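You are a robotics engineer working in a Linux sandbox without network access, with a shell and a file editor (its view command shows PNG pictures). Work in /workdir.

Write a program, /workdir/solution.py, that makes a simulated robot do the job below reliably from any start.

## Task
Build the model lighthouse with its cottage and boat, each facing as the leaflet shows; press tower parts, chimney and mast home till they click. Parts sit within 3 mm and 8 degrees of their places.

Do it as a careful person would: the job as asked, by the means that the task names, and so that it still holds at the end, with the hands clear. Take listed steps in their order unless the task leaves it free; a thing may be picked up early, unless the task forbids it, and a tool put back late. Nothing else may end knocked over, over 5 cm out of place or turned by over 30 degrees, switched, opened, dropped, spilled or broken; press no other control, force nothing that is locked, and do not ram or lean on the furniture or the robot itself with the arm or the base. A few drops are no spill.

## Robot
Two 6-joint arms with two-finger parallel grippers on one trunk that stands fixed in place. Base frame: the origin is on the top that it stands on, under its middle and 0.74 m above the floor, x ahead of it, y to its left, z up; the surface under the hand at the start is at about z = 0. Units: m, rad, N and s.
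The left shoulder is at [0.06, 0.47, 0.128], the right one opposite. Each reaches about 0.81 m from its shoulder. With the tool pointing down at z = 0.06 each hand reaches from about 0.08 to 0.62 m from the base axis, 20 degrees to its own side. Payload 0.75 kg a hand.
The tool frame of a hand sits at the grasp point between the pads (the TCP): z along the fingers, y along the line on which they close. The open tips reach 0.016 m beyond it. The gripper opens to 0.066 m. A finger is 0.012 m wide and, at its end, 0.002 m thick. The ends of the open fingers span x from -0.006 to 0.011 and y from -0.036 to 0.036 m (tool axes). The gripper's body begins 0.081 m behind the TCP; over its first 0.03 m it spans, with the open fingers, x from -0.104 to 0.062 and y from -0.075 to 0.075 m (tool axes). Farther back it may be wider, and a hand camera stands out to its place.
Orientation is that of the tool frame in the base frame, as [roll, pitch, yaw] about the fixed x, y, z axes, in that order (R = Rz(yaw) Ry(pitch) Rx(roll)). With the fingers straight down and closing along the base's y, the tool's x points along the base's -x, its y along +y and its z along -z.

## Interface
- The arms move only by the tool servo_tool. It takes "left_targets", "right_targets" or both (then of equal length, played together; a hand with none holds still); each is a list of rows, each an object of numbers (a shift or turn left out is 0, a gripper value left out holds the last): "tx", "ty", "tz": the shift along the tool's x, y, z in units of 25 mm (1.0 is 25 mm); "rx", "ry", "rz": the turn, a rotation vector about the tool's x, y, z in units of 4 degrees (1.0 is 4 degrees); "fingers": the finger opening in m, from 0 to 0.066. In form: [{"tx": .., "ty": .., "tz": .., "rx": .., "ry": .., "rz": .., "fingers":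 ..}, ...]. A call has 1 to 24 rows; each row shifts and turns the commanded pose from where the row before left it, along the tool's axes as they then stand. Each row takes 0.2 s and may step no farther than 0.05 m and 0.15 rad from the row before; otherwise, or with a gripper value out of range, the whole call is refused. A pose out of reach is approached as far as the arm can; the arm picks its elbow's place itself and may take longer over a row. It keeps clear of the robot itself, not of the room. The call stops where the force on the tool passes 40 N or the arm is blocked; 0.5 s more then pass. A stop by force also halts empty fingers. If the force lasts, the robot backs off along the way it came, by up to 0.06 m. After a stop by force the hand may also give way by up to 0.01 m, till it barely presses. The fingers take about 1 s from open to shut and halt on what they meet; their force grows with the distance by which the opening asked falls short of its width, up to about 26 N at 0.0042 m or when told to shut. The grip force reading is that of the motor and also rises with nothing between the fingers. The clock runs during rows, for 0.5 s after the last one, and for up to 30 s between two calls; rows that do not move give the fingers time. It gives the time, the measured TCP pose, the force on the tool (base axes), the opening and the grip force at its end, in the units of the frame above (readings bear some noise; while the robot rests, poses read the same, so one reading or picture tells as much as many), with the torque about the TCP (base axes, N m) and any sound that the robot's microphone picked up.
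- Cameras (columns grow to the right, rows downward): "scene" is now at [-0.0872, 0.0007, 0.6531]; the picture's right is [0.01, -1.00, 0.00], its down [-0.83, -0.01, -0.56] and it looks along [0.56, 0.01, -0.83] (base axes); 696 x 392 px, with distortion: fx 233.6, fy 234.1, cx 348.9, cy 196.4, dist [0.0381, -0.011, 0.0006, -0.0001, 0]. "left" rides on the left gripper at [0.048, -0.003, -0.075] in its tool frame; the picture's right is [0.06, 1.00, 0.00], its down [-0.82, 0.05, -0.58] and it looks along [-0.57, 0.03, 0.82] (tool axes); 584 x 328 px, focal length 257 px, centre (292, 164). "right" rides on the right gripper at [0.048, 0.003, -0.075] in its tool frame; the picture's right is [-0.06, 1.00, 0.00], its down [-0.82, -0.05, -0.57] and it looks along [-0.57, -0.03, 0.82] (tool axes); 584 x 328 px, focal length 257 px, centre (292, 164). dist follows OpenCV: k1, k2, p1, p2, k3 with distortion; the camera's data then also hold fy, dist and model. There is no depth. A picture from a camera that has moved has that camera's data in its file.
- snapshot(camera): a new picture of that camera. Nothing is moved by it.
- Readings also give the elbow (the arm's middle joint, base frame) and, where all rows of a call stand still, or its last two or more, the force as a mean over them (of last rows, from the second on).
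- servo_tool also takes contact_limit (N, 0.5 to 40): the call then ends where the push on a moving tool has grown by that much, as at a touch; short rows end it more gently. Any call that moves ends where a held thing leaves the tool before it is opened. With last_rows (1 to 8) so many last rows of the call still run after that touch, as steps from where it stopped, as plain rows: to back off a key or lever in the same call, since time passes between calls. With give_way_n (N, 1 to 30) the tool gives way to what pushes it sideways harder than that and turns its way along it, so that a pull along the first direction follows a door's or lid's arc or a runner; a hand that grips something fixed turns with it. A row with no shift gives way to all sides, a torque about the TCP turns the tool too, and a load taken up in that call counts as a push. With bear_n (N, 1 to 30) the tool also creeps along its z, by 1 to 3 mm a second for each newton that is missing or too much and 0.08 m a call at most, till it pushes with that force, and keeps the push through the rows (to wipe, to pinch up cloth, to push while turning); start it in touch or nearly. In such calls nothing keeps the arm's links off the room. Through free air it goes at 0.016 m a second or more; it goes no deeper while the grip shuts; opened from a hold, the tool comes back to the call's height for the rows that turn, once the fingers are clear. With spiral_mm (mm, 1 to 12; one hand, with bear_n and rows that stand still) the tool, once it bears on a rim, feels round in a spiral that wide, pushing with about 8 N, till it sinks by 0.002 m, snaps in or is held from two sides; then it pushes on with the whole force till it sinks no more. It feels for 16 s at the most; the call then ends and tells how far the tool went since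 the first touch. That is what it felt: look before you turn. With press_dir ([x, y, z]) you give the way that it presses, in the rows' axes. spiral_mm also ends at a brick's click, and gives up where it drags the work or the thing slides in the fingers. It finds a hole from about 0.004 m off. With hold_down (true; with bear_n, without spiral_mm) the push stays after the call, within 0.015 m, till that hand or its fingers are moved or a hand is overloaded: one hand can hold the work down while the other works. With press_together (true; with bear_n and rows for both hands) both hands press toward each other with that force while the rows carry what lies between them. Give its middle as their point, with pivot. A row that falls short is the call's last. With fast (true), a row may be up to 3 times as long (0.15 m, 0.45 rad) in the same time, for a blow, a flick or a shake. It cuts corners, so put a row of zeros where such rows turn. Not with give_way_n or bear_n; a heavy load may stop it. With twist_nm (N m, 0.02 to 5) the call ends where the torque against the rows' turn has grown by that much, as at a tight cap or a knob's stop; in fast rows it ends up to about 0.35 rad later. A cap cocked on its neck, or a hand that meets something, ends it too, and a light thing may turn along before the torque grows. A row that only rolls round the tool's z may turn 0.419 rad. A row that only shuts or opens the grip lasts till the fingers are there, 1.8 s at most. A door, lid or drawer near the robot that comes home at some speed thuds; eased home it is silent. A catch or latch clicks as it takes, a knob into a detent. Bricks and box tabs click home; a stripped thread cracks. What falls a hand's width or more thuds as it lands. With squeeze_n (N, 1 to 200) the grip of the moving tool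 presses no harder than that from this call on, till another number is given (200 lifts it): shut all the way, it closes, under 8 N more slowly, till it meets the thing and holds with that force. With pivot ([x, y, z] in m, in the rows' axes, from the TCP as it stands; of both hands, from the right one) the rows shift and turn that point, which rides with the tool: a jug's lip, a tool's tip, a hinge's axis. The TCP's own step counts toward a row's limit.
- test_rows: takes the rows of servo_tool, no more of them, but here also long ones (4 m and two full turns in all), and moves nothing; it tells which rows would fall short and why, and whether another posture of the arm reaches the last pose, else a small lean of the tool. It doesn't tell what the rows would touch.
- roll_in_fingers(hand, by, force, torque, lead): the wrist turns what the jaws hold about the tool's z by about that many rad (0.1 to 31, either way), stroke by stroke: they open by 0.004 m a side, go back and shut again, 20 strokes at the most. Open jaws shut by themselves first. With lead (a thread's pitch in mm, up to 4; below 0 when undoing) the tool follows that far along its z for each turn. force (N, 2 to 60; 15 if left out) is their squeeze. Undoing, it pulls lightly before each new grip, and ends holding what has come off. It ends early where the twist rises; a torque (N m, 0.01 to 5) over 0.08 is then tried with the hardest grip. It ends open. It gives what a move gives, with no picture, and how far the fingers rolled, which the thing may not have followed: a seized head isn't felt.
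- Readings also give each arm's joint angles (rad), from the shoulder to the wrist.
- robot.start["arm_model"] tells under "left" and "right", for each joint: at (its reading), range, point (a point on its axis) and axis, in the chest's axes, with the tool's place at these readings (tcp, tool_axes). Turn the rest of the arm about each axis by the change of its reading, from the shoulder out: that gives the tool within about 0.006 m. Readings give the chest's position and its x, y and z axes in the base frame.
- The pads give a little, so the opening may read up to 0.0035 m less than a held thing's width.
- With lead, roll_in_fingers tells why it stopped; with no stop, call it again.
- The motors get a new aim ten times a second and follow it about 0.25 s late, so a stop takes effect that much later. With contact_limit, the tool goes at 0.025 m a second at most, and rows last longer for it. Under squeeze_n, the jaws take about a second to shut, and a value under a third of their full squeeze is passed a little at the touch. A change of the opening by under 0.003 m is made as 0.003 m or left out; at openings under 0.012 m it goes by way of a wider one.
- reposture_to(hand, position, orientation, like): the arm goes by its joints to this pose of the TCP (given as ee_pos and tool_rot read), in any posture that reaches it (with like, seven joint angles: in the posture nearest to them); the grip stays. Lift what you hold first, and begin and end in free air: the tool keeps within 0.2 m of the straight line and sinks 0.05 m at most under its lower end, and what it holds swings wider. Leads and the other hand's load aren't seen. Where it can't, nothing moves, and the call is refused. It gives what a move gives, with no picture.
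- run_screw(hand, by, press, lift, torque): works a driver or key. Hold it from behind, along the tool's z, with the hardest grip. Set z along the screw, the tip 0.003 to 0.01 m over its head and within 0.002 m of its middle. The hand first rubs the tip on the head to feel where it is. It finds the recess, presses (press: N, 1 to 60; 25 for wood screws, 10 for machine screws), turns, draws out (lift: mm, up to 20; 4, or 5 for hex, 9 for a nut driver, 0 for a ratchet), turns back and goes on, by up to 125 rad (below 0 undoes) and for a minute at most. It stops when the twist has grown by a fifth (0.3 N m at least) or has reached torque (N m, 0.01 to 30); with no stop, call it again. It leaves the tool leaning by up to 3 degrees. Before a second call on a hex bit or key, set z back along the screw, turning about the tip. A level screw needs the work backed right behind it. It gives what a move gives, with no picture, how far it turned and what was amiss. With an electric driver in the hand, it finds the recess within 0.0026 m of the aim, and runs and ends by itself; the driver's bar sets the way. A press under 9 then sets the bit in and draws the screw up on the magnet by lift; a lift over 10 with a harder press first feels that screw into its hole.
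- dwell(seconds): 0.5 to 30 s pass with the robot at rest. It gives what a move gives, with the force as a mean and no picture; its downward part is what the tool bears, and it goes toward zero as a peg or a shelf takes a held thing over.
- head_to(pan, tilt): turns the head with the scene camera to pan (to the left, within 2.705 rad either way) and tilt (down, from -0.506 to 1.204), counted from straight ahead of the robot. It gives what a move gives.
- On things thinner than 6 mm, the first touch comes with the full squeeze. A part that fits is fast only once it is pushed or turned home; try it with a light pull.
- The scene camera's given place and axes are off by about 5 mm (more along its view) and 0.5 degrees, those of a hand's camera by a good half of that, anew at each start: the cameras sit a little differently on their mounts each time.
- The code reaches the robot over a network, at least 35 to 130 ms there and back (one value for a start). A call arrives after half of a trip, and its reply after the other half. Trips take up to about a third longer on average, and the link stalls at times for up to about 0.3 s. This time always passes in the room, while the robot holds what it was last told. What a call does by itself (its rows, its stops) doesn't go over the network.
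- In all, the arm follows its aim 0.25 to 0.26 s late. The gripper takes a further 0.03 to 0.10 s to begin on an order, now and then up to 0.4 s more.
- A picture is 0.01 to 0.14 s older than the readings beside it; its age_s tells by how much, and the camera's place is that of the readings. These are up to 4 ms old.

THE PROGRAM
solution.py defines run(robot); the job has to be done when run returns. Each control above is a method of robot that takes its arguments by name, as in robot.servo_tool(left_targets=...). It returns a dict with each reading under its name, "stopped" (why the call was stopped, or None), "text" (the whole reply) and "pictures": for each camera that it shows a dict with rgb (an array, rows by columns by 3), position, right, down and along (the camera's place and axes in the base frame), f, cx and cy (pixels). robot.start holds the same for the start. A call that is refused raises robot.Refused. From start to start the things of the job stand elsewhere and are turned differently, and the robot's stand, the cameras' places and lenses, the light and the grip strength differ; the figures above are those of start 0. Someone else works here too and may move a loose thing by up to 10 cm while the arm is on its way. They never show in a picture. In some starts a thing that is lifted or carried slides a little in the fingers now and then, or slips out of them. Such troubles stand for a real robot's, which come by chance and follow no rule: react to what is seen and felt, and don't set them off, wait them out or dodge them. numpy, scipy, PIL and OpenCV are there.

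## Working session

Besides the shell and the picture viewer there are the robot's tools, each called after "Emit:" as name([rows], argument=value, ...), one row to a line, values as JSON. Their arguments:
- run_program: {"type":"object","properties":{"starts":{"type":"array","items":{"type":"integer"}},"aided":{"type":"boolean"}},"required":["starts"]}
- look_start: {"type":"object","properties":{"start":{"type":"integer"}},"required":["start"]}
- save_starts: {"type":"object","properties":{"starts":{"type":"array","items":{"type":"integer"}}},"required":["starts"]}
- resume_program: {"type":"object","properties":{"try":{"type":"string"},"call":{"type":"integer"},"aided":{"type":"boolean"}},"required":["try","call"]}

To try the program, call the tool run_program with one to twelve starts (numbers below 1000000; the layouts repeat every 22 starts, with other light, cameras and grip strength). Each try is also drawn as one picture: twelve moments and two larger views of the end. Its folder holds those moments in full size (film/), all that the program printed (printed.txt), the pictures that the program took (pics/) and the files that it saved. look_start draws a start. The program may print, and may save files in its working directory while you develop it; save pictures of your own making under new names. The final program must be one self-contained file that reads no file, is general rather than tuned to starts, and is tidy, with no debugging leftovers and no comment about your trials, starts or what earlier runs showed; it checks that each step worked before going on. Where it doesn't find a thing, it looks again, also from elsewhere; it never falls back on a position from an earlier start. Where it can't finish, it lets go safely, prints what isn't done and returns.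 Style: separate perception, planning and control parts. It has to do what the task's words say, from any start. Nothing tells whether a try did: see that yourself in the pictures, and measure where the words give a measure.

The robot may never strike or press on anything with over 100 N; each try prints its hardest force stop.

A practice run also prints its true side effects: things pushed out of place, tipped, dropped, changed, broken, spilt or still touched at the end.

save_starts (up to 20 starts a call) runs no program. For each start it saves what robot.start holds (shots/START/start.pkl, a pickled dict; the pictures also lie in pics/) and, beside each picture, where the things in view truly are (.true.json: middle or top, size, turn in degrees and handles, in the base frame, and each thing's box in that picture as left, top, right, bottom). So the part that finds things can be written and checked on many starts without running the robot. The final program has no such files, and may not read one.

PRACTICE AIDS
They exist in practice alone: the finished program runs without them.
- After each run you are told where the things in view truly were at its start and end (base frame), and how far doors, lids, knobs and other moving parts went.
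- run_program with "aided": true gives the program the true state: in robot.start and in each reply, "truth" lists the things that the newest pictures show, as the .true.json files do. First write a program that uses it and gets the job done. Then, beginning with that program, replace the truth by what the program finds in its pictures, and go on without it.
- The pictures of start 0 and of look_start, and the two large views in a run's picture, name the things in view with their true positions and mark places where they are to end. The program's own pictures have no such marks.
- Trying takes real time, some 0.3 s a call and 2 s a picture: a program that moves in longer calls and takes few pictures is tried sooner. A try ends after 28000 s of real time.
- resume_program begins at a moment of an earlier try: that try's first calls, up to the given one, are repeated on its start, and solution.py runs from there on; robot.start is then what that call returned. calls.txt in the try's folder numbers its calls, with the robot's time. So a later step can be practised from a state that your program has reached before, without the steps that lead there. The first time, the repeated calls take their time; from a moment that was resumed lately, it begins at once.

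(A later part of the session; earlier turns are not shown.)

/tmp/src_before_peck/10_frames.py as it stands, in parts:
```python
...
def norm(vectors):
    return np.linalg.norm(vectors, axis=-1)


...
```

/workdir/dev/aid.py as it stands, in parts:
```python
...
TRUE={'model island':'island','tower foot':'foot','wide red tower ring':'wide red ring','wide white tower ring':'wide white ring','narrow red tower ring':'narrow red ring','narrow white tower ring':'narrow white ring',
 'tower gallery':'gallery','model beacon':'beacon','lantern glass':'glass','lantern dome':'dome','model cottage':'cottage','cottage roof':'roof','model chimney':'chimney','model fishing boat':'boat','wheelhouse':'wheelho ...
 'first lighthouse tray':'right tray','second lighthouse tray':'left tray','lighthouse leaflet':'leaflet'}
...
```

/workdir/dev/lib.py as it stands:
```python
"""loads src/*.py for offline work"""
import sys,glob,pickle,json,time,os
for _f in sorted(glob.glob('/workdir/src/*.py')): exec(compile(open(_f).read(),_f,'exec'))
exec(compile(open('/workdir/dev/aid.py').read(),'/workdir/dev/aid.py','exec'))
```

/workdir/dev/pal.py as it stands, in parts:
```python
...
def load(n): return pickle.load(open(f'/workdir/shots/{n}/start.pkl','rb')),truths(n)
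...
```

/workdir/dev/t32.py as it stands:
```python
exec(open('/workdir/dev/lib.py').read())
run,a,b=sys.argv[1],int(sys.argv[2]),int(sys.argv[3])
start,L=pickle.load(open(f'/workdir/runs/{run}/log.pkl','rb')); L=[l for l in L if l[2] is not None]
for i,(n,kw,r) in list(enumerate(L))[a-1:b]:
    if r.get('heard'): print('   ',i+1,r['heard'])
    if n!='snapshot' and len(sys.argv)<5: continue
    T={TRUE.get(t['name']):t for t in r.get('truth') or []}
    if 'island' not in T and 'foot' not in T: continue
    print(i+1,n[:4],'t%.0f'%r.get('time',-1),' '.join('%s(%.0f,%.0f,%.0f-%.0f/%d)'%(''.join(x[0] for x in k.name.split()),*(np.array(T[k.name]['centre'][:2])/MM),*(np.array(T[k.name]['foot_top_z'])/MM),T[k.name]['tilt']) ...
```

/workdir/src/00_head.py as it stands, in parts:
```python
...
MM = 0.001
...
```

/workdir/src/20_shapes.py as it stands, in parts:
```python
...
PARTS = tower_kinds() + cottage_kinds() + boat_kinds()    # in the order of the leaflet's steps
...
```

```bash
cd /workdir && sed -i "/if 'island' not in T and/d" dev/t32.py && python3 dev/t32.py 024_start2 536 900 x | cut -c1-200 | awk '{k=$0; sub(/^[0-9]+ [a-z]+ t[-0-9]+/,"",k); if (k!=last && length(k)>5) print; last=k}' | head -40; python3 dev/t32.py 024_start1 410 430 x | cut -c1-200; sed -n 415,428p runs/024_start1/calls.txt | cut -c1-150
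```

```text
536 serv t726 f(485,-114,30-78/0) wrr(485,-114,68-112/0) wwr(485,-114,102-146/0) nrr(485,-114,136-180/0) nwr(485,-114,170-214/0) g(485,-114,204-226/0) b(484,-114,219-245/0)
561 serv t751 f(485,-114,30-78/0) wrr(485,-114,68-112/0) wwr(485,-114,102-146/0) nrr(485,-114,136-180/0) nwr(485,-114,170-214/0) g(485,-114,204-227/0) b(485,-114,219-245/0)
563 serv t753 f(485,-114,30-78/0) wrr(485,-114,68-112/0) wwr(485,-114,102-146/0) nrr(485,-114,136-180/0) nwr(485,-114,170-214/0) g(485,-114,204-227/0) b(484,-114,219-245/0)
564 serv t754 f(485,-114,30-78/0) wrr(484,-114,68-112/0) wwr(484,-114,102-146/0) nrr(484,-114,136-180/0) nwr(484,-114,170-214/0) g(484,-114,204-226/0) b(484,-114,219-245/0)
565 serv t754 f(485,-114,30-78/0) wrr(484,-114,68-112/0) wwr(484,-114,102-146/0) nrr(484,-114,136-180/0) nwr(484,-115,170-215/0) g(484,-115,204-227/0) b(483,-115,219-245/0)
566 serv t755 f(485,-114,30-78/0) wrr(484,-114,68-113/1) wwr(484,-115,102-147/1) nrr(484,-115,136-181/1) nwr(483,-115,170-215/1) g(483,-116,204-227/1) b(482,-116,220-245/1)
568 serv t757 f(485,-114,30-78/0) wrr(484,-114,68-112/0) wwr(484,-114,102-146/0) nrr(484,-114,136-180/0) nwr(484,-114,170-214/0) g(484,-115,204-227/0) b(484,-115,219-245/0)
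569 serv t758 f(485,-114,30-78/0) wrr(484,-114,68-112/0) wwr(484,-114,102-146/0) nrr(484,-114,136-180/0) nwr(484,-114,170-214/0) g(484,-114,204-227/0) b(484,-115,219-245/0)
570 serv t759 f(485,-114,30-78/0) wrr(484,-114,68-112/0) wwr(484,-114,102-146/0) nrr(484,-114,136-180/0) nwr(484,-115,170-215/0) g(484,-115,204-227/0) b(483,-115,219-245/0)
571 serv t760 f(485,-114,30-78/0) wrr(484,-114,68-112/0) wwr(484,-114,102-146/0) nrr(484,-114,136-180/0) nwr(484,-114,170-215/0) g(484,-115,204-227/1) b(483,-115,219-245/1)
572 serv t761 f(485,-114,30-78/0) wrr(484,-114,68-112/0) wwr(484,-114,102-146/0) nrr(484,-115,136-181/1) nwr(484,-115,170-215/1) g(483,-115,204-227/1) b(483,-115,219-245/1)
575 serv t763 f(485,-114,30-78/0) wrr(484,-114,68-112/0) wwr(484,-114,102-146/0) nrr(484,-115,136-180/0) nwr(484,-115,170-215/1) g(484,-115,204-227/1) b(483,-115,219-245/1)
577 serv t767 f(485,-114,30-78/0) wrr(484,-114,68-113/0) wwr(484,-115,102-147/0) nrr(484,-115,136-181/0) nwr(484,-115,170-215/1) g(484,-115,204-227/1) b(483,-115,220-245/1)
578 serv t768 f(485,-114,30-78/0) wrr(484,-114,68-112/0) wwr(484,-114,102-146/0) nrr(484,-115,136-181/0) nwr(484,-115,170-215/0) g(484,-115,204-227/0) b(483,-115,220-245/1)
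579 serv t769 f(485,-114,30-78/0) wrr(484,-114,68-112/0) wwr(484,-114,102-146/0) nrr(484,-114,136-180/0) nwr(484,-115,170-214/0) g(484,-115,204-227/0) b(484,-115,219-245/1)
580 serv t770 f(485,-114,30-78/0) wrr(484,-114,68-112/0) wwr(484,-114,102-146/0) nrr(484,-115,136-180/0) nwr(484,-115,170-215/0) g(484,-115,204-227/0) b(484,-115,219-245/1)
581 serv t771 f(485,-114,30-78/0) wrr(484,-114,68-113/1) wwr(484,-115,102-147/1) nrr(484,-115,136-181/1) nwr(483,-115,170-215/1) g(483,-115,204-227/1) b(483,-116,220-245/1)
582 serv t772 f(485,-114,30-78/0) wrr(484,-114,68-113/1) wwr(484,-115,102-147/1) nrr(484,-115,136-181/1) nwr(484,-115,170-215/1) g(483,-115,204-227/1) b(483,-116,220-245/1)
583 serv t773 f(485,-114,30-78/0) wrr(484,-114,68-113/1) wwr(484,-115,102-147/1) nrr(484,-115,136-181/1) nwr(484,-115,170-215/1) g(483,-115,204-227/1) b(483,-116,219-245/1)
584 serv t774 f(485,-114,30-78/0) wrr(484,-114,68-113/1) wwr(484,-115,102-147/1) nrr(484,-115,136-181/1) nwr(483,-115,170-215/1) g(483,-116,204-227/1) b(483,-116,219-245/1)
585 serv t775 f(485,-114,30-78/0) wrr(484,-115,68-113/1) wwr(484,-115,102-147/1) nrr(483,-116,136-181/1) nwr(483,-116,170-215/1) g(482,-117,204-228/2) b(482,-117,220-246/2)
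586 serv t776 f(485,-114,30-78/0) wrr(484,-115,68-114/2) wwr(484,-115,102-148/2) nrr(483,-116,136-182/2) nwr(482,-117,170-216/2) g(482,-117,204-228/2) b(481,-118,220-246/2)
588 serv t777 f(485,-114,30-78/0) wrr(484,-115,68-113/1) wwr(484,-115,102-147/1) nrr(483,-116,136-181/1) nwr(483,-116,170-215/1) g(482,-117,204-228/2) b(482,-117,220-246/2)
589 serv t778 f(485,-114,30-78/0) wrr(484,-115,68-113/1) wwr(484,-115,102-147/1) nrr(484,-115,136-181/1) nwr(484,-115,170-215/1) g(483,-115,204-227/1) b(483,-116,219-246/3)
590 serv t779 f(485,-114,30-78/0) wrr(484,-114,68-112/0) wwr(484,-115,102-146/0) nrr(484,-115,136-181/0) nwr(484,-115,170-215/1) g(484,-115,204-227/1) b(483,-116,219-246/3)
591 serv t780 f(485,-114,30-78/0) wrr(484,-114,68-112/0) wwr(484,-115,102-147/0) nrr(484,-115,136-181/1) nwr(484,-115,170-215/1) g(484,-115,204-227/1) b(483,-116,219-246/2)
592 serv t781 f(485,-114,30-78/0) wrr(484,-115,68-113/0) wwr(484,-115,102-147/0) nrr(484,-115,136-181/1) nwr(484,-115,170-215/1) g(483,-115,204-227/1) b(483,-116,219-246/2)
593 serv t784 f(485,-114,30-78/0) wrr(484,-115,68-113/1) wwr(484,-115,102-147/1) nrr(484,-115,136-181/1) nwr(484,-115,170-215/1) g(483,-116,204-227/1) b(483,-116,220-246/2)
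594 serv t785 f(485,-114,30-78/0) wrr(484,-115,68-113/1) wwr(484,-115,102-147/1) nrr(484,-115,136-181/1) nwr(484,-115,170-215/1) g(484,-116,204-227/1) b(483,-116,220-246/2)
595 serv t786 f(485,-114,30-78/0) wrr(484,-115,68-113/0) wwr(484,-115,102-147/0) nrr(484,-115,136-181/0) nwr(484,-115,170-215/1) g(484,-115,204-227/1) b(483,-116,219-246/2)
596 serv t787 f(485,-114,30-78/0) wrr(484,-115,68-113/0) wwr(484,-115,102-147/0) nrr(484,-115,136-181/1) nwr(484,-115,170-215/1) g(484,-115,204-227/1) b(483,-116,219-246/2)
597 serv t788 f(485,-114,30-78/0) wrr(484,-115,68-113/1) wwr(484,-115,102-147/1) nrr(484,-115,136-181/1) nwr(483,-116,170-215/1) g(483,-116,204-227/1) b(482,-116,220-246/2)
598 serv t789 f(485,-114,30-78/0) wrr(484,-115,68-113/1) wwr(484,-115,102-147/1) nrr(483,-115,136-181/1) nwr(483,-116,170-215/1) g(483,-116,204-228/1) b(482,-117,220-246/2)
599 serv t790 f(485,-114,30-78/0) wrr(484,-115,68-113/1) wwr(484,-115,102-147/1) nrr(483,-116,136-181/1) nwr(483,-116,170-215/1) g(482,-117,204-228/1) b(482,-117,220-246/2)
600 serv t791 f(485,-114,30-78/0) wrr(484,-115,68-113/1) wwr(484,-115,102-147/1) nrr(483,-116,136-181/1) nwr(483,-117,170-215/1) g(482,-117,204-228/2) b(482,-118,220-246/2)
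601 serv t791 f(485,-114,30-78/0) wrr(484,-115,68-113/1) wwr(484,-115,102-147/1) nrr(483,-116,136-181/1) nwr(483,-117,170-215/2) g(482,-117,204-228/2) b(482,-118,220-246/2)
602 serv t792 f(485,-114,30-78/0) wrr(484,-115,68-114/2) wwr(484,-116,102-148/2) nrr(483,-116,136-182/2) nwr(482,-117,170-216/2) g(482,-118,204-228/2) b(481,-118,220-246/2)
604 serv t794 f(485,-114,30-78/0) wrr(484,-115,68-113/1) wwr(484,-115,102-147/1) nrr(484,-115,136-181/1) nwr(483,-116,170-215/1) g(483,-116,204-227/1) b(482,-117,219-246/2)
605 serv t795 f(485,-114,30-78/0) wrr(484,-115,68-113/1) wwr(484,-115,102-147/1) nrr(484,-115,136-181/1) nwr(484,-116,170-215/1) g(483,-116,204-227/1) b(483,-116,219-246/2)
606 serv t796 f(485,-114,30-78/0) wrr(484,-115,68-113/1) wwr(484,-115,102-147/1) nrr(484,-115,136-181/1) nwr(483,-116,170-215/1) g(483,-116,204-227/1) b(483,-116,219-246/2)
    410 snap
410 serv t499 f(492,-65,30-78/0) wrr(492,-65,68-113/1) wwr(493,-65,102-147/1) nrr(493,-64,136-181/1) nwr(494,-63,170-215/1) g(494,-63,204-227/1)
411 serv t499 f(492,-65,30-78/0) wrr(492,-65,68-113/1) wwr(493,-65,102-147/1) nrr(493,-64,136-181/1) nwr(493,-64,170-215/1) g(493,-64,204-227/1)
412 serv t502 f(492,-65,30-78/0) wrr(492,-65,68-113/1) wwr(493,-65,102-147/1) nrr(493,-65,136-181/1) nwr(493,-64,170-215/1) g(493,-64,204-227/1)
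413 serv t503 f(492,-65,30-78/0) wrr(492,-65,68-113/1) wwr(493,-65,102-147/1) nrr(493,-65,136-181/1) nwr(493,-64,170-215/1) g(493,-64,204-227/1)
414 serv t504 f(492,-65,30-78/0) wrr(492,-65,68-112/0) wwr(492,-65,102-146/0) nrr(492,-65,136-180/0) nwr(492,-65,170-214/0) g(492,-65,204-226/0)
415 serv t505 f(492,-65,30-78/0) wrr(492,-65,68-112/0) wwr(492,-65,102-146/0) nrr(492,-65,136-180/0) nwr(492,-65,170-214/0) g(492,-65,204-226/0)
416 serv t506 f(492,-65,30-78/0) wrr(492,-65,68-112/0) wwr(492,-65,102-146/0) nrr(492,-65,136-180/0) nwr(492,-65,170-214/0) g(492,-65,204-226/0)
417 serv t507 f(492,-65,30-78/0) wrr(492,-65,68-112/0) wwr(492,-65,102-146/0) nrr(492,-65,136-180/0) nwr(492,-65,170-214/0) g(492,-65,204-226/0)
418 serv t508 f(492,-65,30-78/0) wrr(492,-65,68-112/0) wwr(492,-65,102-146/0) nrr(492,-65,136-180/0) nwr(492,-65,170-214/0) g(492,-65,204-226/0)
419 serv t510 f(492,-65,30-78/0) wrr(492,-65,68-112/0) wwr(492,-65,102-146/0) nrr(492,-65,136-180/0) nwr(492,-65,170-214/0) g(492,-65,204-226/0)
420 snap t-1 f(492,-65,30-78/0) wrr(492,-65,68-112/0) wwr(492,-65,102-146/0) nrr(492,-65,136-180/0) nwr(492,-65,170-214/0) g(492,-65,204-226/0)
421 serv t512 f(492,-65,30-78/0) wrr(493,-64,69-117/5) wwr(495,-62,103-151/5) nrr(497,-60,137-185/5) nwr(499,-58,171-218/5) g(501,-57,204-232/5)
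422 serv t515 f(492,-65,30-78/0) wrr(493,-64,69-117/4) wwr(495,-63,103-151/4) nrr(497,-61,137-185/4) nwr(499,-59,171-218/4) g(500,-58,204-231/4)
423 serv t517 f(492,-65,30-78/0) wrr(492,-66,69-114/1) wwr(492,-67,103-148/1) nrr(492,-67,137-182/1) nwr(492,-68,171-216/1) g(492,-69,205-229/1)
424 serv t522 f(492,-65,30-78/0) wrr(492,-65,69-113/0) wwr(492,-65,103-147/0) nrr(492,-65,138-182/0) nwr(492,-65,172-216/0) g(492,-65,206-228/0)
425 repo t522 f(492,-65,30-78/0) wrr(492,-65,69-113/0) wwr(492,-65,103-147/0) nrr(492,-65,138-182/0) nwr(492,-65,172-216/0) g(492,-65,206-228/0)
426 snap t-1 f(492,-65,30-78/0) wrr(492,-65,69-113/0) wwr(492,-65,103-147/0) nrr(492,-65,138-182/0) nwr(492,-65,172-216/0) g(492,-65,206-228/0)
427 serv t527 f(492,-65,30-78/0) wrr(492,-65,69-113/0) wwr(492,-65,103-147/0) nrr(492,-65,138-182/0) nwr(492,-65,172-216/0) g(492,-65,206-228/0)
428 repo t528 f(492,-65,30-78/0) wrr(492,-65,69-113/0) wwr(492,-65,103-147/0) nrr(492,-65,138-182/0) nwr(492,-65,172-216/0) g(492,-65,206-228/0)
429 snap t-1 f(492,-65,30-78/0) wrr(492,-65,69-113/0) wwr(492,-65,103-147/0) nrr(492,-65,138-182/0) nwr(492,-65,172-216/0) g(492,-65,206-228/0)
430 serv t540 f(492,-65,30-78/0) wrr(492,-65,69-113/0) wwr(492,-65,103-147/0) nrr(492,-65,138-182/0) nwr(492,-65,172-216/0) g(492,-65,206-228/0)
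415 505.4 s servo_tool
416 506.4 s servo_tool
417 507.2 s servo_tool
418 508.0 s servo_tool
419 510.0 s servo_tool
420 510.1 s snapshot
421 512.2 s servo_tool
422 515.4 s servo_tool
423 517.0 s servo_tool
424 521.7 s servo_tool
425 522.5 s reposture_to
426 522.5 s snapshot
427 527.1 s servo_tool
428 527.9 s reposture_toTraceback (most recent call last):
  File "/workdir/dev/t32.py", line 8, in <module>
    print(i+1,n[:4],'t%.0f'%r.get('time',-1),' '.join('%s(%.0f,%.0f,%.0f-%.0f/%d)'%(''.join(x[0] for x in k.name.split()),*(np.array(T[k.name]['centre'][:2])/MM),*(np.array(T[k.name]['foot_top_z'])/MM),T[k.name]['tilt']) for k in PARTS[:9] if k.name in T and abs(T[k.name]['centre'][1]+.085)<.04))
    ~~~~~^^^^^^^^^^^^^^^^^^^^^^^^^^^^^^^^^^^^^^^^^^^^^^^^^^^^^^^^^^^^^^^^^^^^^^^^^^^^^^^^^^^^^^^^^^^^^^^^^^^^^^^^^^^^^^^^^^^^^^^^^^^^^^^^^^^^^^^^^^^^^^^^^^^^^^^^^^^^^^^^^^^^^^^^^^^^^^^^^^^^^^^^^^^^^^^^^^^^^^^^^^^^^^^^^^^^^^^^^^^^^^^^^^^^^^^^^^^^^^^^^^^^^^^^^^^^^^^^^^^^^^^^^^^^^^^^^^^^^^^^^^^^^^^^
BrokenPipeError: [Errno 32] Broken pipe
```

```bash
cd /workdir && cat > dev/t33.py <<'E'
exec(open('/workdir/dev/lib.py').read())
import re
run,a,b=sys.argv[1],int(sys.argv[2]),int(sys.argv[3])
start,L=pickle.load(open(f'/workdir/runs/{run}/log.pkl','rb')); L=[l for l in L if l[2] is not None]
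tag={}
for l in open(f'/workdir/runs/{run}/log.txt'):
    t=l.split()
    if len(t)>1 and t[0].isdigit(): tag[int(t[0])]=t[1]
Z=dict(zip([p.name for p in PARTS],np.array([30,68,102,136,170,204,218.5,218,249.6])))
last=None;xy=None
for i,(n,kw,r) in list(enumerate(L))[:b]:
    T={TRUE.get(t['name']):t for t in r.get('truth') or []}
    if 'foot' in T: xy=np.array(T['foot']['centre'][:2])
    if i+1<a or xy is None: continue
    s=' '.join('%s%+.0f/%d'%(''.join(x[0] for x in k.name.split()),T[k.name]['foot_top_z'][0]/MM-Z[k.name],T[k.name]['tilt']) for k in PARTS[1:9] if k.name in T and norm(T[k.name]['centre'][:2]-xy)<.02 and abs(T[k.name]['foot_top_z'][0]/MM-Z[k.name])<14)
    if (s!=last and s) or r.get('heard'): print(i+1,tag.get(i+1,n[:4]),s,r.get('heard') or '')
    last=s
E
python3 dev/t33.py 024_start2 600 800 | cut -c1-120 | head -70
```

```text
600 press21 wrr+0/1 wwr-0/1 nrr+0/1 nwr+0/1 g-0/2 b+2/2 
601 press21 wrr+0/1 wwr-0/1 nrr+0/1 nwr+0/2 g-0/2 b+2/2 
602 press21 wrr+0/2 wwr-0/2 nrr+0/2 nwr+0/2 g-0/2 b+2/2 
604 press21 wrr+0/1 wwr-0/1 nrr+0/1 nwr+0/1 g-0/1 b+0/2 
609 cmd wrr+1/2 wwr+1/2 nrr+1/2 nwr+1/2 g-0/2 b+2/2 
610 cmd wrr+1/2 wwr+1/2 nrr+1/2 nwr+1/2 g+1/2 b+2/2 
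611 grip wrr+0/3 wwr-0/3 nrr+1/3 nwr+1/3 g+1/3 b+2/2 
612 creep wrr+1/0 wwr+1/0 nrr+1/0 nwr+2/0 g+2/0 b+2/0 
613 creep wrr+1/0 wwr+1/0 nrr+1/0 nwr+1/0 g+2/0 b+2/0 
614 creep wrr+1/0 wwr+1/0 nrr+1/0 nwr+2/0 g+2/0 b+2/0 
644 cmd wrr+1/0 wwr+1/0 nrr+1/0 nwr+1/0 g+1/0 b+2/0 
645 grip wrr+1/0 wwr+1/0 nrr+1/0 nwr+2/0 g+2/0 b+2/0 
669 press3 wrr+1/0 wwr+1/0 nrr+1/0 nwr+1/0 g+1/0 b+2/0 
671 press9 wrr+0/0 wwr-0/0 nrr+0/0 nwr+0/0 g-0/0 b+0/0 
673 press15 wrr+0/0 wwr-0/0 nrr+0/0 nwr+0/1 g-0/1 b+0/1 
674 press18 wrr+0/1 wwr-0/1 nrr+0/1 nwr+0/1 g-0/1 b+2/1 
676 press18 wrr+0/0 wwr-0/0 nrr+0/0 nwr+0/0 g-0/0 b+0/0 
678 press24 wrr+0/0 wwr-0/0 nrr+0/0 nwr+0/0 g-0/1 b+0/1 
680 press30 wrr+0/1 wwr-0/1 nrr+0/1 nwr+0/1 g-0/1 b+0/1 
683 press30 wrr+0/0 wwr-0/0 nrr+0/0 nwr+0/0 g-0/0 b+0/0 
685 cmd wrr+0/0 wwr-0/0 nrr+0/0 nwr+0/0 g-0/0 b+2/0 
686 press3 wrr+0/0 wwr-0/0 nrr+0/0 nwr+0/0 g-0/0 b+0/0 
689 press12 wrr+0/0 wwr-0/0 nrr+0/1 nwr+0/1 g-0/1 b+2/0 
690 press15 wrr+0/0 wwr-0/0 nrr+0/0 nwr+0/1 g-0/1 b+2/0 
691 press18 wrr+0/0 wwr-0/0 nrr+0/0 nwr+0/1 g-0/1 b+0/0 
692 press21 wrr+0/1 wwr-0/1 nrr+0/1 nwr+0/1 g-0/1 b+2/1 
693 press21 wrr+0/0 wwr-0/0 nrr+0/1 nwr+0/1 g-0/1 b+0/1 
694 press24 wrr+0/1 wwr-0/1 nrr+0/1 nwr+0/1 g-0/1 b+0/1 
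695 press24 wrr+0/0 wwr-0/0 nrr+0/0 nwr+0/1 g-0/1 b+0/1 
696 press27 wrr+0/0 wwr-0/0 nrr+0/0 nwr+0/0 g-0/0 b+0/1 
698 press33 wrr+0/0 wwr-0/0 nrr+0/0 nwr+0/0 g-0/1 b+0/1 
699 cmd wrr+0/0 wwr-0/0 nrr+0/0 nwr+0/0 g-0/0 b+2/1 
701 press6 wrr+0/0 wwr-0/0 nrr+0/0 nwr+0/0 g-0/0 b+0/1 
704 press15 wrr+0/0 wwr-0/0 nrr+0/0 nwr+0/1 g-0/1 b+0/0 
705 press18 wrr+0/0 wwr-0/0 nrr+0/1 nwr+0/1 g-0/1 b+2/0 
706 press21 wrr+0/0 wwr-0/0 nrr+0/0 nwr+0/1 g-0/1 b+0/0 
707 press24 wrr+0/0 wwr-0/0 nrr+0/0 nwr+0/0 g-0/1 b+0/1 
708 press27 wrr+0/1 wwr-0/1 nrr+0/1 nwr+0/1 g-0/1 b+2/1 
709 press30 wrr+0/1 wwr-0/1 nrr+0/1 nwr+0/1 g-0/1 b+0/1 
711 press30 wrr+0/1 wwr-0/1 nrr+0/1 nwr+0/1 g-0/1 b+2/1 
712 press30 wrr+0/0 wwr-0/0 nrr+0/0 nwr+0/1 g-0/1 b+0/1 
714 cmd wrr+0/0 wwr-0/0 nrr+0/0 nwr+0/0 g-0/0 b+2/1 
716 grip wrr+1/1 wwr+1/1 nrr+1/1 nwr+1/1 g+1/1 b+2/1 
717 creep wrr+1/0 wwr+1/0 nrr+1/1 nwr+1/1 g+1/1 b+2/1 
718 creep wrr+1/0 wwr+1/0 nrr+1/0 nwr+2/0 g+2/0 b+2/0 
743 press3 wrr+1/0 wwr+1/0 nrr+1/0 nwr+1/0 g+1/0 b+2/0 
745 press9 wrr+0/0 wwr-0/0 nrr+0/0 nwr+0/0 g-0/0 b+0/0 
747 press15 wrr+0/0 wwr-0/0 nrr+0/0 nwr+0/1 g-0/1 b+0/1 
748 press18 wrr+0/1 wwr-0/1 nrr+0/1 nwr+0/1 g-0/1 b+0/1 
750 press18 wrr+0/0 wwr-0/0 nrr+0/1 nwr+0/1 g-0/1 b+0/1 
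751 press18 wrr+0/0 wwr-0/0 nrr+0/0 nwr+0/1 g-0/1 b+0/1 
752 press18 wrr+0/0 wwr-0/0 nrr+0/0 nwr+0/0 g-0/0 b+0/2 
753 press21 wrr+0/0 wwr-0/0 nrr+0/0 nwr+0/0 g-0/0 b+0/1 
756 press30 wrr+0/0 wwr-0/0 nrr+0/1 nwr+0/1 g-0/1 b+0/2 
759 press30 wrr+0/0 wwr-0/0 nrr+0/0 nwr+0/1 g-0/1 b+0/2 
761 press30 wrr+0/0 wwr-0/0 nrr+0/0 nwr+0/0 g-0/0 b+0/2 
763 cmd wrr+0/0 wwr-0/0 nrr+0/0 nwr+0/0 g-0/0 b+2/2 
764 press3 wrr+0/0 wwr-0/0 nrr+0/0 nwr+0/0 g-0/0 b+2/3 
765 press6 wrr+0/0 wwr-0/0 nrr+0/0 nwr+0/0 g-0/0 b+0/3 
766 press9 wrr+0/0 wwr-0/0 nrr+0/1 nwr+0/1 g-0/1 b+0/3 
767 press12 wrr+0/1 wwr-0/1 nrr+0/1 nwr+0/1 g-0/1 b+0/3 
768 press15 wrr+0/1 wwr-0/1 nrr+0/1 nwr+0/1 g-0/1 b+0/4 
769 press15 wrr+0/1 wwr-0/1 nrr+0/1 nwr+0/1 g-0/1 b+2/4 
770 press15 wrr+0/1 wwr-0/1 nrr+0/1 nwr+0/1 g-0/1 b+0/4 
771 press15 wrr+0/0 wwr-0/0 nrr+0/0 nwr+0/0 g-0/1 b+0/4 
772 press18 wrr+0/0 wwr-0/0 nrr+0/0 nwr+0/0 g-0/0 b+0/5 
773 press21 wrr+0/0 wwr-0/0 nrr+0/1 nwr+0/1 g-0/1 b+0/5 
775 press27 wrr+0/1 wwr-0/1 nrr+0/1 nwr+0/1 g-0/1 b+0/5 
781 cmd wrr+0/1 wwr-0/1 nrr+0/1 nwr+0/1 g-0/1 b+2/6 
783 press6 wrr+0/1 wwr-0/1 nrr+0/1 nwr+0/1 g-0/1 b+0/6 
```

```bash
cd /workdir && python3 dev/t33.py 024_start1 466 604 | cut -c1-120 | head -75;  python3 dev/t33.py 024_start2 445 540 | cut -c1-120 | head -40
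```

```text
466 snap wrr+1/0 wwr+1/0 nrr+2/0 nwr+2/0 g+2/0 
467 lower0 wrr+1/0 wwr+1/0 nrr+2/0 nwr+2/0 g+2/0 b+8/3 
468 lower0 wrr+1/0 wwr+1/0 nrr+1/0 nwr+2/0 g+2/0 b+8/3 
469 press3 wrr+1/0 wwr+1/0 nrr+1/0 nwr+1/0 g+1/0 b+4/3 
470 press3 wrr+1/0 wwr+1/0 nrr+1/0 nwr+1/0 g+1/0 b+2/4 
472 press9 wrr+1/0 wwr+1/0 nrr+1/0 nwr+1/0 g+1/0 b+2/1 
473 press12 wrr+0/1 wwr+1/1 nrr+1/1 nwr+1/1 g+1/1 b+2/1 
474 press12 wrr+0/1 wwr-0/1 nrr+1/1 nwr+1/1 g+1/1 b+2/1 
475 press12 wrr+1/0 wwr+1/0 nrr+1/0 nwr+1/0 g+1/1 b+2/1 
476 press15 wrr+1/1 wwr+1/1 nrr+1/1 nwr+1/1 g+1/1 b+2/1 
477 press18 wrr+0/0 wwr-0/0 nrr+0/1 nwr+0/1 g-0/1 b+0/1 
479 press24 wrr+0/0 wwr-0/1 nrr+0/1 nwr+0/1 g-0/1 b+0/1 
480 press27 wrr+0/1 wwr-0/1 nrr+0/1 nwr+0/1 g-0/1 b+0/1 
482 press27 wrr+0/0 wwr-0/0 nrr+0/0 nwr+0/0 g-0/1 b+0/1 
485 cmd wrr+0/0 wwr-0/0 nrr+0/0 nwr+0/1 g-0/1 b+2/1 
486 press3 wrr+0/0 wwr-0/0 nrr+0/0 nwr+0/0 g-0/1 b+2/1 
488 press9 wrr+0/0 wwr-0/0 nrr+0/0 nwr+0/0 g-0/1 b+2/0 
489 press12 wrr+0/0 wwr-0/0 nrr+0/0 nwr+0/0 g-0/1 b+0/0 
491 press18 wrr+0/1 wwr-0/1 nrr+0/1 nwr+0/1 g-0/1 b+2/1 pop
494 press27 wrr+0/0 wwr-0/2 nrr+0/2 nwr+0/2 g-0/2 b+2/2 
496 press27 wrr+0/0 wwr-0/2 nrr+0/2 nwr+0/2 g-0/2 b+2/2 snap
497 press27 wrr+0/1 wwr-0/1 nrr+0/1 nwr+0/1 g-0/1 b+0/3 pop
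500 cmd wrr+0/0 wwr-0/1 nrr+0/1 nwr+0/1 g-0/1 b+2/2 snap
501 press3 wrr+0/0 wwr-0/1 nrr+0/1 nwr+0/1 g-0/1 b+2/3 
503 press9 wrr+0/0 wwr-0/1 nrr+0/1 nwr+0/1 g-0/1 b+2/2 
505 press15 wrr+0/1 wwr-0/1 nrr+0/1 nwr+0/1 g-0/1 b+2/2 pop
506 press18 wrr+0/1 wwr-0/1 nrr+0/1 nwr+0/2 g-0/2 b+2/2 snap
507 press21 wrr+0/0 wwr-0/2 nrr+0/2 nwr+0/2 g-0/2 b+2/2 
511 press21 wrr+0/0 wwr-0/1 nrr+0/1 nwr+0/2 g-0/2 b+2/2 
512 press24 wrr+0/1 wwr-0/1 nrr+0/1 nwr+0/1 g-0/1 b+2/3 pop
514 press30 wrr+0/1 wwr-0/1 nrr+0/1 nwr+0/1 g-0/2 b+2/2 
515 press33 wrr+0/1 wwr-0/1 nrr+0/1 nwr+0/2 g-0/2 b+2/2 
516 cmd wrr+0/0 wwr+1/1 nrr+1/1 nwr+1/2 g+1/2 b+2/3 snap
517 cmd wrr+0/0 wwr+1/1 nrr+1/1 nwr+1/1 g+1/2 b+2/3 
518 grip wrr+0/0 wwr+1/2 nrr+1/2 nwr+1/2 g+1/2 b+2/2 
519 creep wrr+0/0 wwr+1/3 nrr+1/3 nwr+1/3 g-0/3 b+2/3 
520 creep wrr+0/0 wwr+2/0 nrr+2/0 nwr+2/0 g+2/0 b+2/0 
542 grip wrr+0/0 wwr+1/0 nrr+2/0 nwr+2/0 g+2/0 b+2/0 
543 press3 wrr+0/0 wwr+1/0 nrr+1/0 nwr+1/0 g+2/0 b+2/0 
544 press6 wrr+0/0 wwr+1/0 nrr+1/0 nwr+1/0 g+1/0 b+2/0 
546 press12 wrr+0/0 wwr-0/0 nrr+0/0 nwr+0/0 g-0/0 b+0/0 
547 press15 wrr+0/0 wwr-0/0 nrr+0/0 nwr+0/1 g-0/1 b+0/1 
548 press18 wrr+0/0 wwr-0/0 nrr+0/0 nwr+0/1 g-0/1 b+0/1 pop
549 press18 wrr+0/0 wwr-0/0 nrr+0/1 nwr+0/1 g-0/1 b+0/1 
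550 press18 wrr+0/0 wwr-0/0 nrr+0/1 nwr+0/1 g-0/1 b+0/1 snap
551 press18 wrr+0/0 wwr-0/0 nrr+0/0 nwr+0/1 g-0/1 b+0/1 
552 press21 wrr+0/0 wwr-0/0 nrr+0/0 nwr+0/0 g-0/0 b+0/0 
554 press27 wrr+0/1 wwr-0/1 nrr+0/1 nwr+0/1 g-0/1 b+0/1 pop
556 press27 wrr+0/0 wwr-0/0 nrr+0/0 nwr+0/0 g-0/0 b+0/1 
557 press30 wrr+0/0 wwr-0/0 nrr+0/0 nwr+0/0 g-0/0 b+0/1 snap
558 press33 wrr+0/0 wwr-0/0 nrr+0/0 nwr+0/0 g-0/0 b+0/0 pop
559 press33 wrr+0/0 wwr-0/0 nrr+0/0 nwr+0/0 g-0/1 b+0/1 
560 press33 wrr+0/0 wwr-0/0 nrr+0/0 nwr+0/0 g-0/0 b+0/1 
561 cmd wrr+0/0 wwr-0/0 nrr+0/0 nwr+0/0 g-0/0 b+2/1 snap
564 press9 wrr+0/0 wwr-0/0 nrr+0/0 nwr+0/0 g-0/0 b+2/0 
565 press12 wrr+0/0 wwr-0/1 nrr+0/1 nwr+0/1 g-0/1 b+2/0 
566 press15 wrr+0/0 wwr-0/0 nrr+0/1 nwr+0/1 g-0/1 b+2/0 pop
567 press18 wrr+0/1 wwr-0/1 nrr+0/1 nwr+0/1 g-0/1 b+2/0 
568 press21 wrr+0/1 wwr-0/1 nrr+0/1 nwr+0/1 g-0/1 b+2/1 
569 press24 wrr+0/1 wwr-0/1 nrr+0/1 nwr+0/1 g-0/1 b+0/1 
571 press27 wrr+0/0 wwr-0/1 nrr+0/1 nwr+0/1 g-0/1 b+0/1 
573 press33 wrr+0/1 wwr-0/1 nrr+0/1 nwr+0/1 g-0/1 b+0/1 
574 press33 wrr+0/1 wwr-0/1 nrr+0/1 nwr+0/1 g-0/1 b+2/1 
576 press33 wrr+0/0 wwr-0/1 nrr+0/1 nwr+0/1 g-0/1 b+0/1 
577 press33 wrr+0/0 wwr-0/0 nrr+0/0 nwr+0/0 g-0/0 b+0/2 
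578 cmd wrr+0/0 wwr-0/0 nrr+0/0 nwr+0/0 g-0/1 b+2/2 snap
579 press3 wrr+0/0 wwr-0/0 nrr+0/1 nwr+0/1 g-0/1 b+2/2 
581 press9 wrr+0/0 wwr-0/1 nrr+0/1 nwr+0/1 g-0/1 b+2/2 
583 press15 wrr+0/1 wwr-0/1 nrr+0/1 nwr+0/1 g-0/1 b+2/1 pop
584 press15 wrr+0/0 wwr-0/1 nrr+0/1 nwr+0/2 g-0/2 b+2/1 snap
585 press15 wrr+0/0 wwr-0/1 nrr+0/1 nwr+0/1 g-0/1 b+2/1 
586 press18 wrr+0/0 wwr-0/0 nrr+0/0 nwr+0/0 g-0/0 b+0/2 
587 press21 wrr+0/0 wwr-0/0 nrr+0/0 nwr+0/0 g-0/1 b+0/2 pop
588 press24 wrr+0/1 wwr-0/1 nrr+0/1 nwr+0/1 g-0/1 b+0/2 
589 press27 wrr+0/1 wwr-0/1 nrr+0/1 nwr+0/1 g-0/1 b+2/1 
445 snap wrr+0/0 wwr-0/0 nrr+0/0 nwr+0/0 
446 lower0 wrr+0/0 wwr-0/0 nrr+0/0 nwr+0/0 g+9/2 
447 lower0 wrr+0/0 wwr-0/0 nrr+0/0 nwr+0/0 g+7/2 
448 lower0 wrr+0/0 wwr-0/0 nrr+0/0 nwr+0/0 g+5/2 
449 press3 wrr+0/0 wwr-0/0 nrr+0/0 nwr+0/0 g+1/2 
451 press6 wrr+0/0 wwr-0/0 nrr+0/0 nwr+0/0 g-0/2 pop
452 press9 wrr+0/0 wwr-0/0 nrr+0/0 nwr+0/0 g-0/0 snap, snap
455 grip wrr+0/0 wwr-0/0 nrr+0/0 nwr+0/0 g+1/0 
496 creep wrr+0/0 wwr-0/0 nrr+0/0 nwr+0/0 g+1/0 b+10/3 
498 lower0 wrr+0/0 wwr-0/0 nrr+0/0 nwr+0/0 g-0/0 b+2/3 
499 press3 wrr+0/0 wwr-0/0 nrr+0/0 nwr+0/0 g-0/0 b+0/3 
500 press6 wrr+0/0 wwr-0/0 nrr+0/0 nwr+0/0 g-0/0 b+0/4 
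501 press9 wrr+0/0 wwr-0/0 nrr+0/0 nwr+0/1 g-0/1 b+0/3 pop
502 press12 wrr+0/0 wwr-0/0 nrr+0/0 nwr+0/0 g-0/0 b+0/3 snap
503 press15 wrr+0/0 wwr-0/0 nrr+0/0 nwr+0/0 g-0/0 b+0/2 
504 press18 wrr+0/0 wwr-0/0 nrr+0/0 nwr+0/0 g-0/0 b+0/1 
505 press21 wrr+0/0 wwr-0/0 nrr+0/0 nwr+0/0 g-0/0 b+0/0 
507 press27 wrr+0/0 wwr-0/0 nrr+0/0 nwr+0/0 g-0/1 b+0/1 
508 press27 wrr+0/0 wwr-0/0 nrr+0/0 nwr+0/0 g-0/0 b+0/0 
517 press24 wrr+0/0 wwr-0/0 nrr+0/0 nwr+0/0 g-0/1 b+0/1 
519 serv wrr+0/0 wwr-0/0 nrr+0/0 nwr+0/0 g-0/0 b+0/1 pop
520 cmd wrr+0/0 wwr-0/0 nrr+0/0 nwr+0/0 g-0/0 b+2/2 snap
522 press6 wrr+0/0 wwr-0/0 nrr+0/0 nwr+0/0 g-0/0 b+2/1 
523 press9 wrr+0/0 wwr-0/0 nrr+0/1 nwr+0/1 g-0/1 b+2/1 pop
524 press12 wrr+0/0 wwr-0/0 nrr+0/0 nwr+0/0 g-0/0 b+0/1 
525 press15 wrr+0/0 wwr-0/0 nrr+0/0 nwr+0/0 g-0/1 b+0/1 
526 press18 wrr+0/1 wwr-0/1 nrr+0/1 nwr+0/1 g-0/1 b+2/1 
528 press18 wrr+0/0 wwr-0/1 nrr+0/1 nwr+0/1 g-0/1 b+0/1 
529 press21 wrr+0/0 wwr-0/0 nrr+0/0 nwr+0/0 g-0/0 b+0/1 
533 press33 wrr+0/0 wwr-0/0 nrr+0/0 nwr+0/0 g-0/1 b+0/1 
534 cmd wrr+0/1 wwr-0/1 nrr+0/1 nwr+0/1 g-0/1 b+2/1 
535 cmd wrr+0/1 wwr-0/1 nrr+0/1 nwr+0/1 g-0/1 b+4/1 
536 grip wrr+0/0 wwr-0/0 nrr+0/0 nwr+0/0 g-0/0 b+0/0 
```

```bash
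cd /workdir && cat src/30_kin.py; cat dev/plot.py; cat dev/t30.py; grep -n "clicks" src/20_shapes.py
```

```text
# ======================================================================================
# Geometry: arms
# ======================================================================================

SIDES = ("left", "right")
OTHER = {"left": "right", "right": "left"}
SHOULDER = {"left": np.array([0.06, 0.47, 0.128]), "right": np.array([0.06, -0.47, 0.128])}
SENSE = {"left": -1, "right": 1}
UPPER_ARM, FOREARM, HAND = np.array([0.05955, 0, 0.3]), 0.3, 0.1997
LOWEST = np.array([-3.0, -1.75, 0.36, -3.0, 0.25, -3.0])
HIGHEST = np.array([3.0, 1.2, 2.55, 3.0, 2.15, 3.0])
WIDE_OPEN = 0.066


def links(side, joints):
    """The frames of the upper arm, the forearm and the tool at these joint angles."""
    q = np.moveaxis(np.asarray(joints, float), -1, 0)
    sense = SENSE[side]
    upper = turn(2, sense * q[0]) @ turn(1, q[1])
    elbow = SHOULDER[side] + upper @ UPPER_ARM
    fore = upper @ turn(1, q[2]) @ turn(2, sense * q[3])
    hand = fore @ turn(1, q[4]) @ turn(2, sense * q[5])
    tcp = elbow + FOREARM * fore[..., 2] + HAND * hand[..., 2]
    return frame(SHOULDER[side], upper), frame(elbow, fore), frame(tcp, hand)


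def forward(side, joints):
    return links(side, joints)[2]


def backward(side, tool):
    """The joint angles that put the tool there; NaN where it is out of reach."""
    wrist = tool[..., :3, 3] - HAND * tool[..., :3, 2] - SHOULDER[side]
    upper, crook = norm(UPPER_ARM), np.arctan2(UPPER_ARM[0], UPPER_ARM[2])
    cosine = (norm(wrist) ** 2 - upper ** 2 - FOREARM ** 2) / (2 * upper * FOREARM)
    bend = np.where(np.abs(cosine) < 1, np.arccos(np.clip(cosine, -1, 1)), np.nan)
    waist = np.arctan2(wrist[..., 1], wrist[..., 0])
    shoulder = (np.arctan2(norm(wrist[..., :2]), wrist[..., 2]) - crook
                - np.arctan2(FOREARM * np.sin(bend), upper + FOREARM * np.cos(bend)))
    rest = turn(1, -shoulder - bend - crook) @ turn(2, -waist) @ tool[..., :3, :3]
    sense = SENSE[side]
    return np.stack([sense * waist, shoulder, bend + crook,
                     sense * np.arctan2(rest[..., 1, 2], rest[..., 0, 2]),
                     np.arccos(np.clip(rest[..., 2, 2], -1, 1)),
                     sense * np.arctan2(rest[..., 2, 1], -rest[..., 2, 0])], -1)


def within_range(joints):
    return ((joints > LOWEST) & (joints < HIGHEST)).all(-1)


def jacobian(side, joints):
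    """How the tool shifts and turns with each joint."""
    upper, fore, tool = links(side, joints)
    sense, wrist = SENSE[side], tool[..., :3, 3] - HAND * tool[..., :3, 2]
    axes = np.stack(np.broadcast_arrays(sense * UP, upper[..., :3, 1], upper[..., :3, 1], sense * fore[..., :3, 2],
                                        fore[..., :3, 1], sense * tool[..., :3, 2]), -2)
    points = np.stack([upper[..., :3, 3]] * 2 + [fore[..., :3, 3]] + [wrist] * 3, -2)
    return np.swapaxes(np.concatenate([np.cross(axes, tool[..., None, :3, 3] - points), axes], -1), -1, -2)


def leaning(azimuth, lean):
    """The tool's rotation with the fingers leaning from straight down toward the azimuth.

    With a positive lean the hand's camera is on the lower side.
    """
    return turn(2, azimuth) @ turn(1, np.pi - np.asarray(lean))
import numpy as np,cv2
COL=[(200,0,0),(0,0,220),(0,150,0),(0,140,220),(180,0,180),(120,120,0),(0,0,0)]
def plot(series,title='',W=440,H=330):
    im=np.full((H,W,3),255,'u1'); X=np.concatenate([np.ravel(s[0]) for s in series]); Y=np.concatenate([np.ravel(s[1]) for s in series])
    x0,x1,y0,y1=X.min(),X.max(),Y.min(),Y.max(); x1+=1e-9; y1+=1e-9
    P=lambda x,y:(int(40+(x-x0)/(x1-x0)*(W-50)),int(H-20-(y-y0)/(y1-y0)*(H-40)))
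    def ticks(a,b):
        s=10**np.floor(np.log10((b-a)/4)); s*=5 if (b-a)/s>20 else 2 if (b-a)/s>10 else 1; return np.arange(np.ceil(a/s),b/s)*s
    for x in ticks(x0,x1): cv2.line(im,P(x,y0),P(x,y1),(225,)*3); cv2.putText(im,'%g'%round(x,3),(P(x,y0)[0]-8,H-5),0,.35,(0,0,0))
    for y in ticks(y0,y1): cv2.line(im,P(x0,y),P(x1,y),(225,)*3); cv2.putText(im,'%g'%round(y,3),(2,P(x0,y)[1]+3),0,.35,(0,0,0))
    for k,s in enumerate(series):
        p=[P(x,y) for x,y in zip(s[0],s[1])]
        if len(s)<3: cv2.polylines(im,[np.array(p)],False,COL[k%7],1,cv2.LINE_AA)
        for q in p: cv2.circle(im,q,1,COL[k%7],-1)
    cv2.putText(im,title,(45,13),0,.45,(0,0,0)); return im
exec(open('/workdir/dev/lib.py').read())
run,a,b=sys.argv[1],int(sys.argv[2]),int(sys.argv[3]); side=sys.argv[4] if len(sys.argv)>4 else 'right'
start,L=pickle.load(open(f'/workdir/runs/{run}/log.pkl','rb')); L=[l for l in L if l[2] is not None]
lag={}
for l in open(f'/workdir/runs/{run}/log.txt'):
    t=l.split()
    if 'lag' in t: i=t.index('lag'); lag[int(t[0])]=(t[1],np.array(t[i+1:i+7],float),l[l.find('rel'):].split(']')[0] if 'rel' in l else '')
last=None
for n in range(a,b+1):
    r=L[n-1][2]
    if n in lag:
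        q=joints_in(r,side); tau=jacobian(side,q).T@np.r_[r[side+'_contact_force'],r[side+'_wrist_torque']]
        print(n,lag[n][0][:5].ljust(5),'dq',' '.join('%3d'%v for v in (q-(q if last is None else last))[:5]*1e3),'| lag',' '.join('%3d'%v for v in lag[n][1][:5]),'| tau',' '.join('%5.2f'%v for v in tau[:5]),lag[n][2],r.get('heard') or ''); last=q
146:    clicks: bool = False
```

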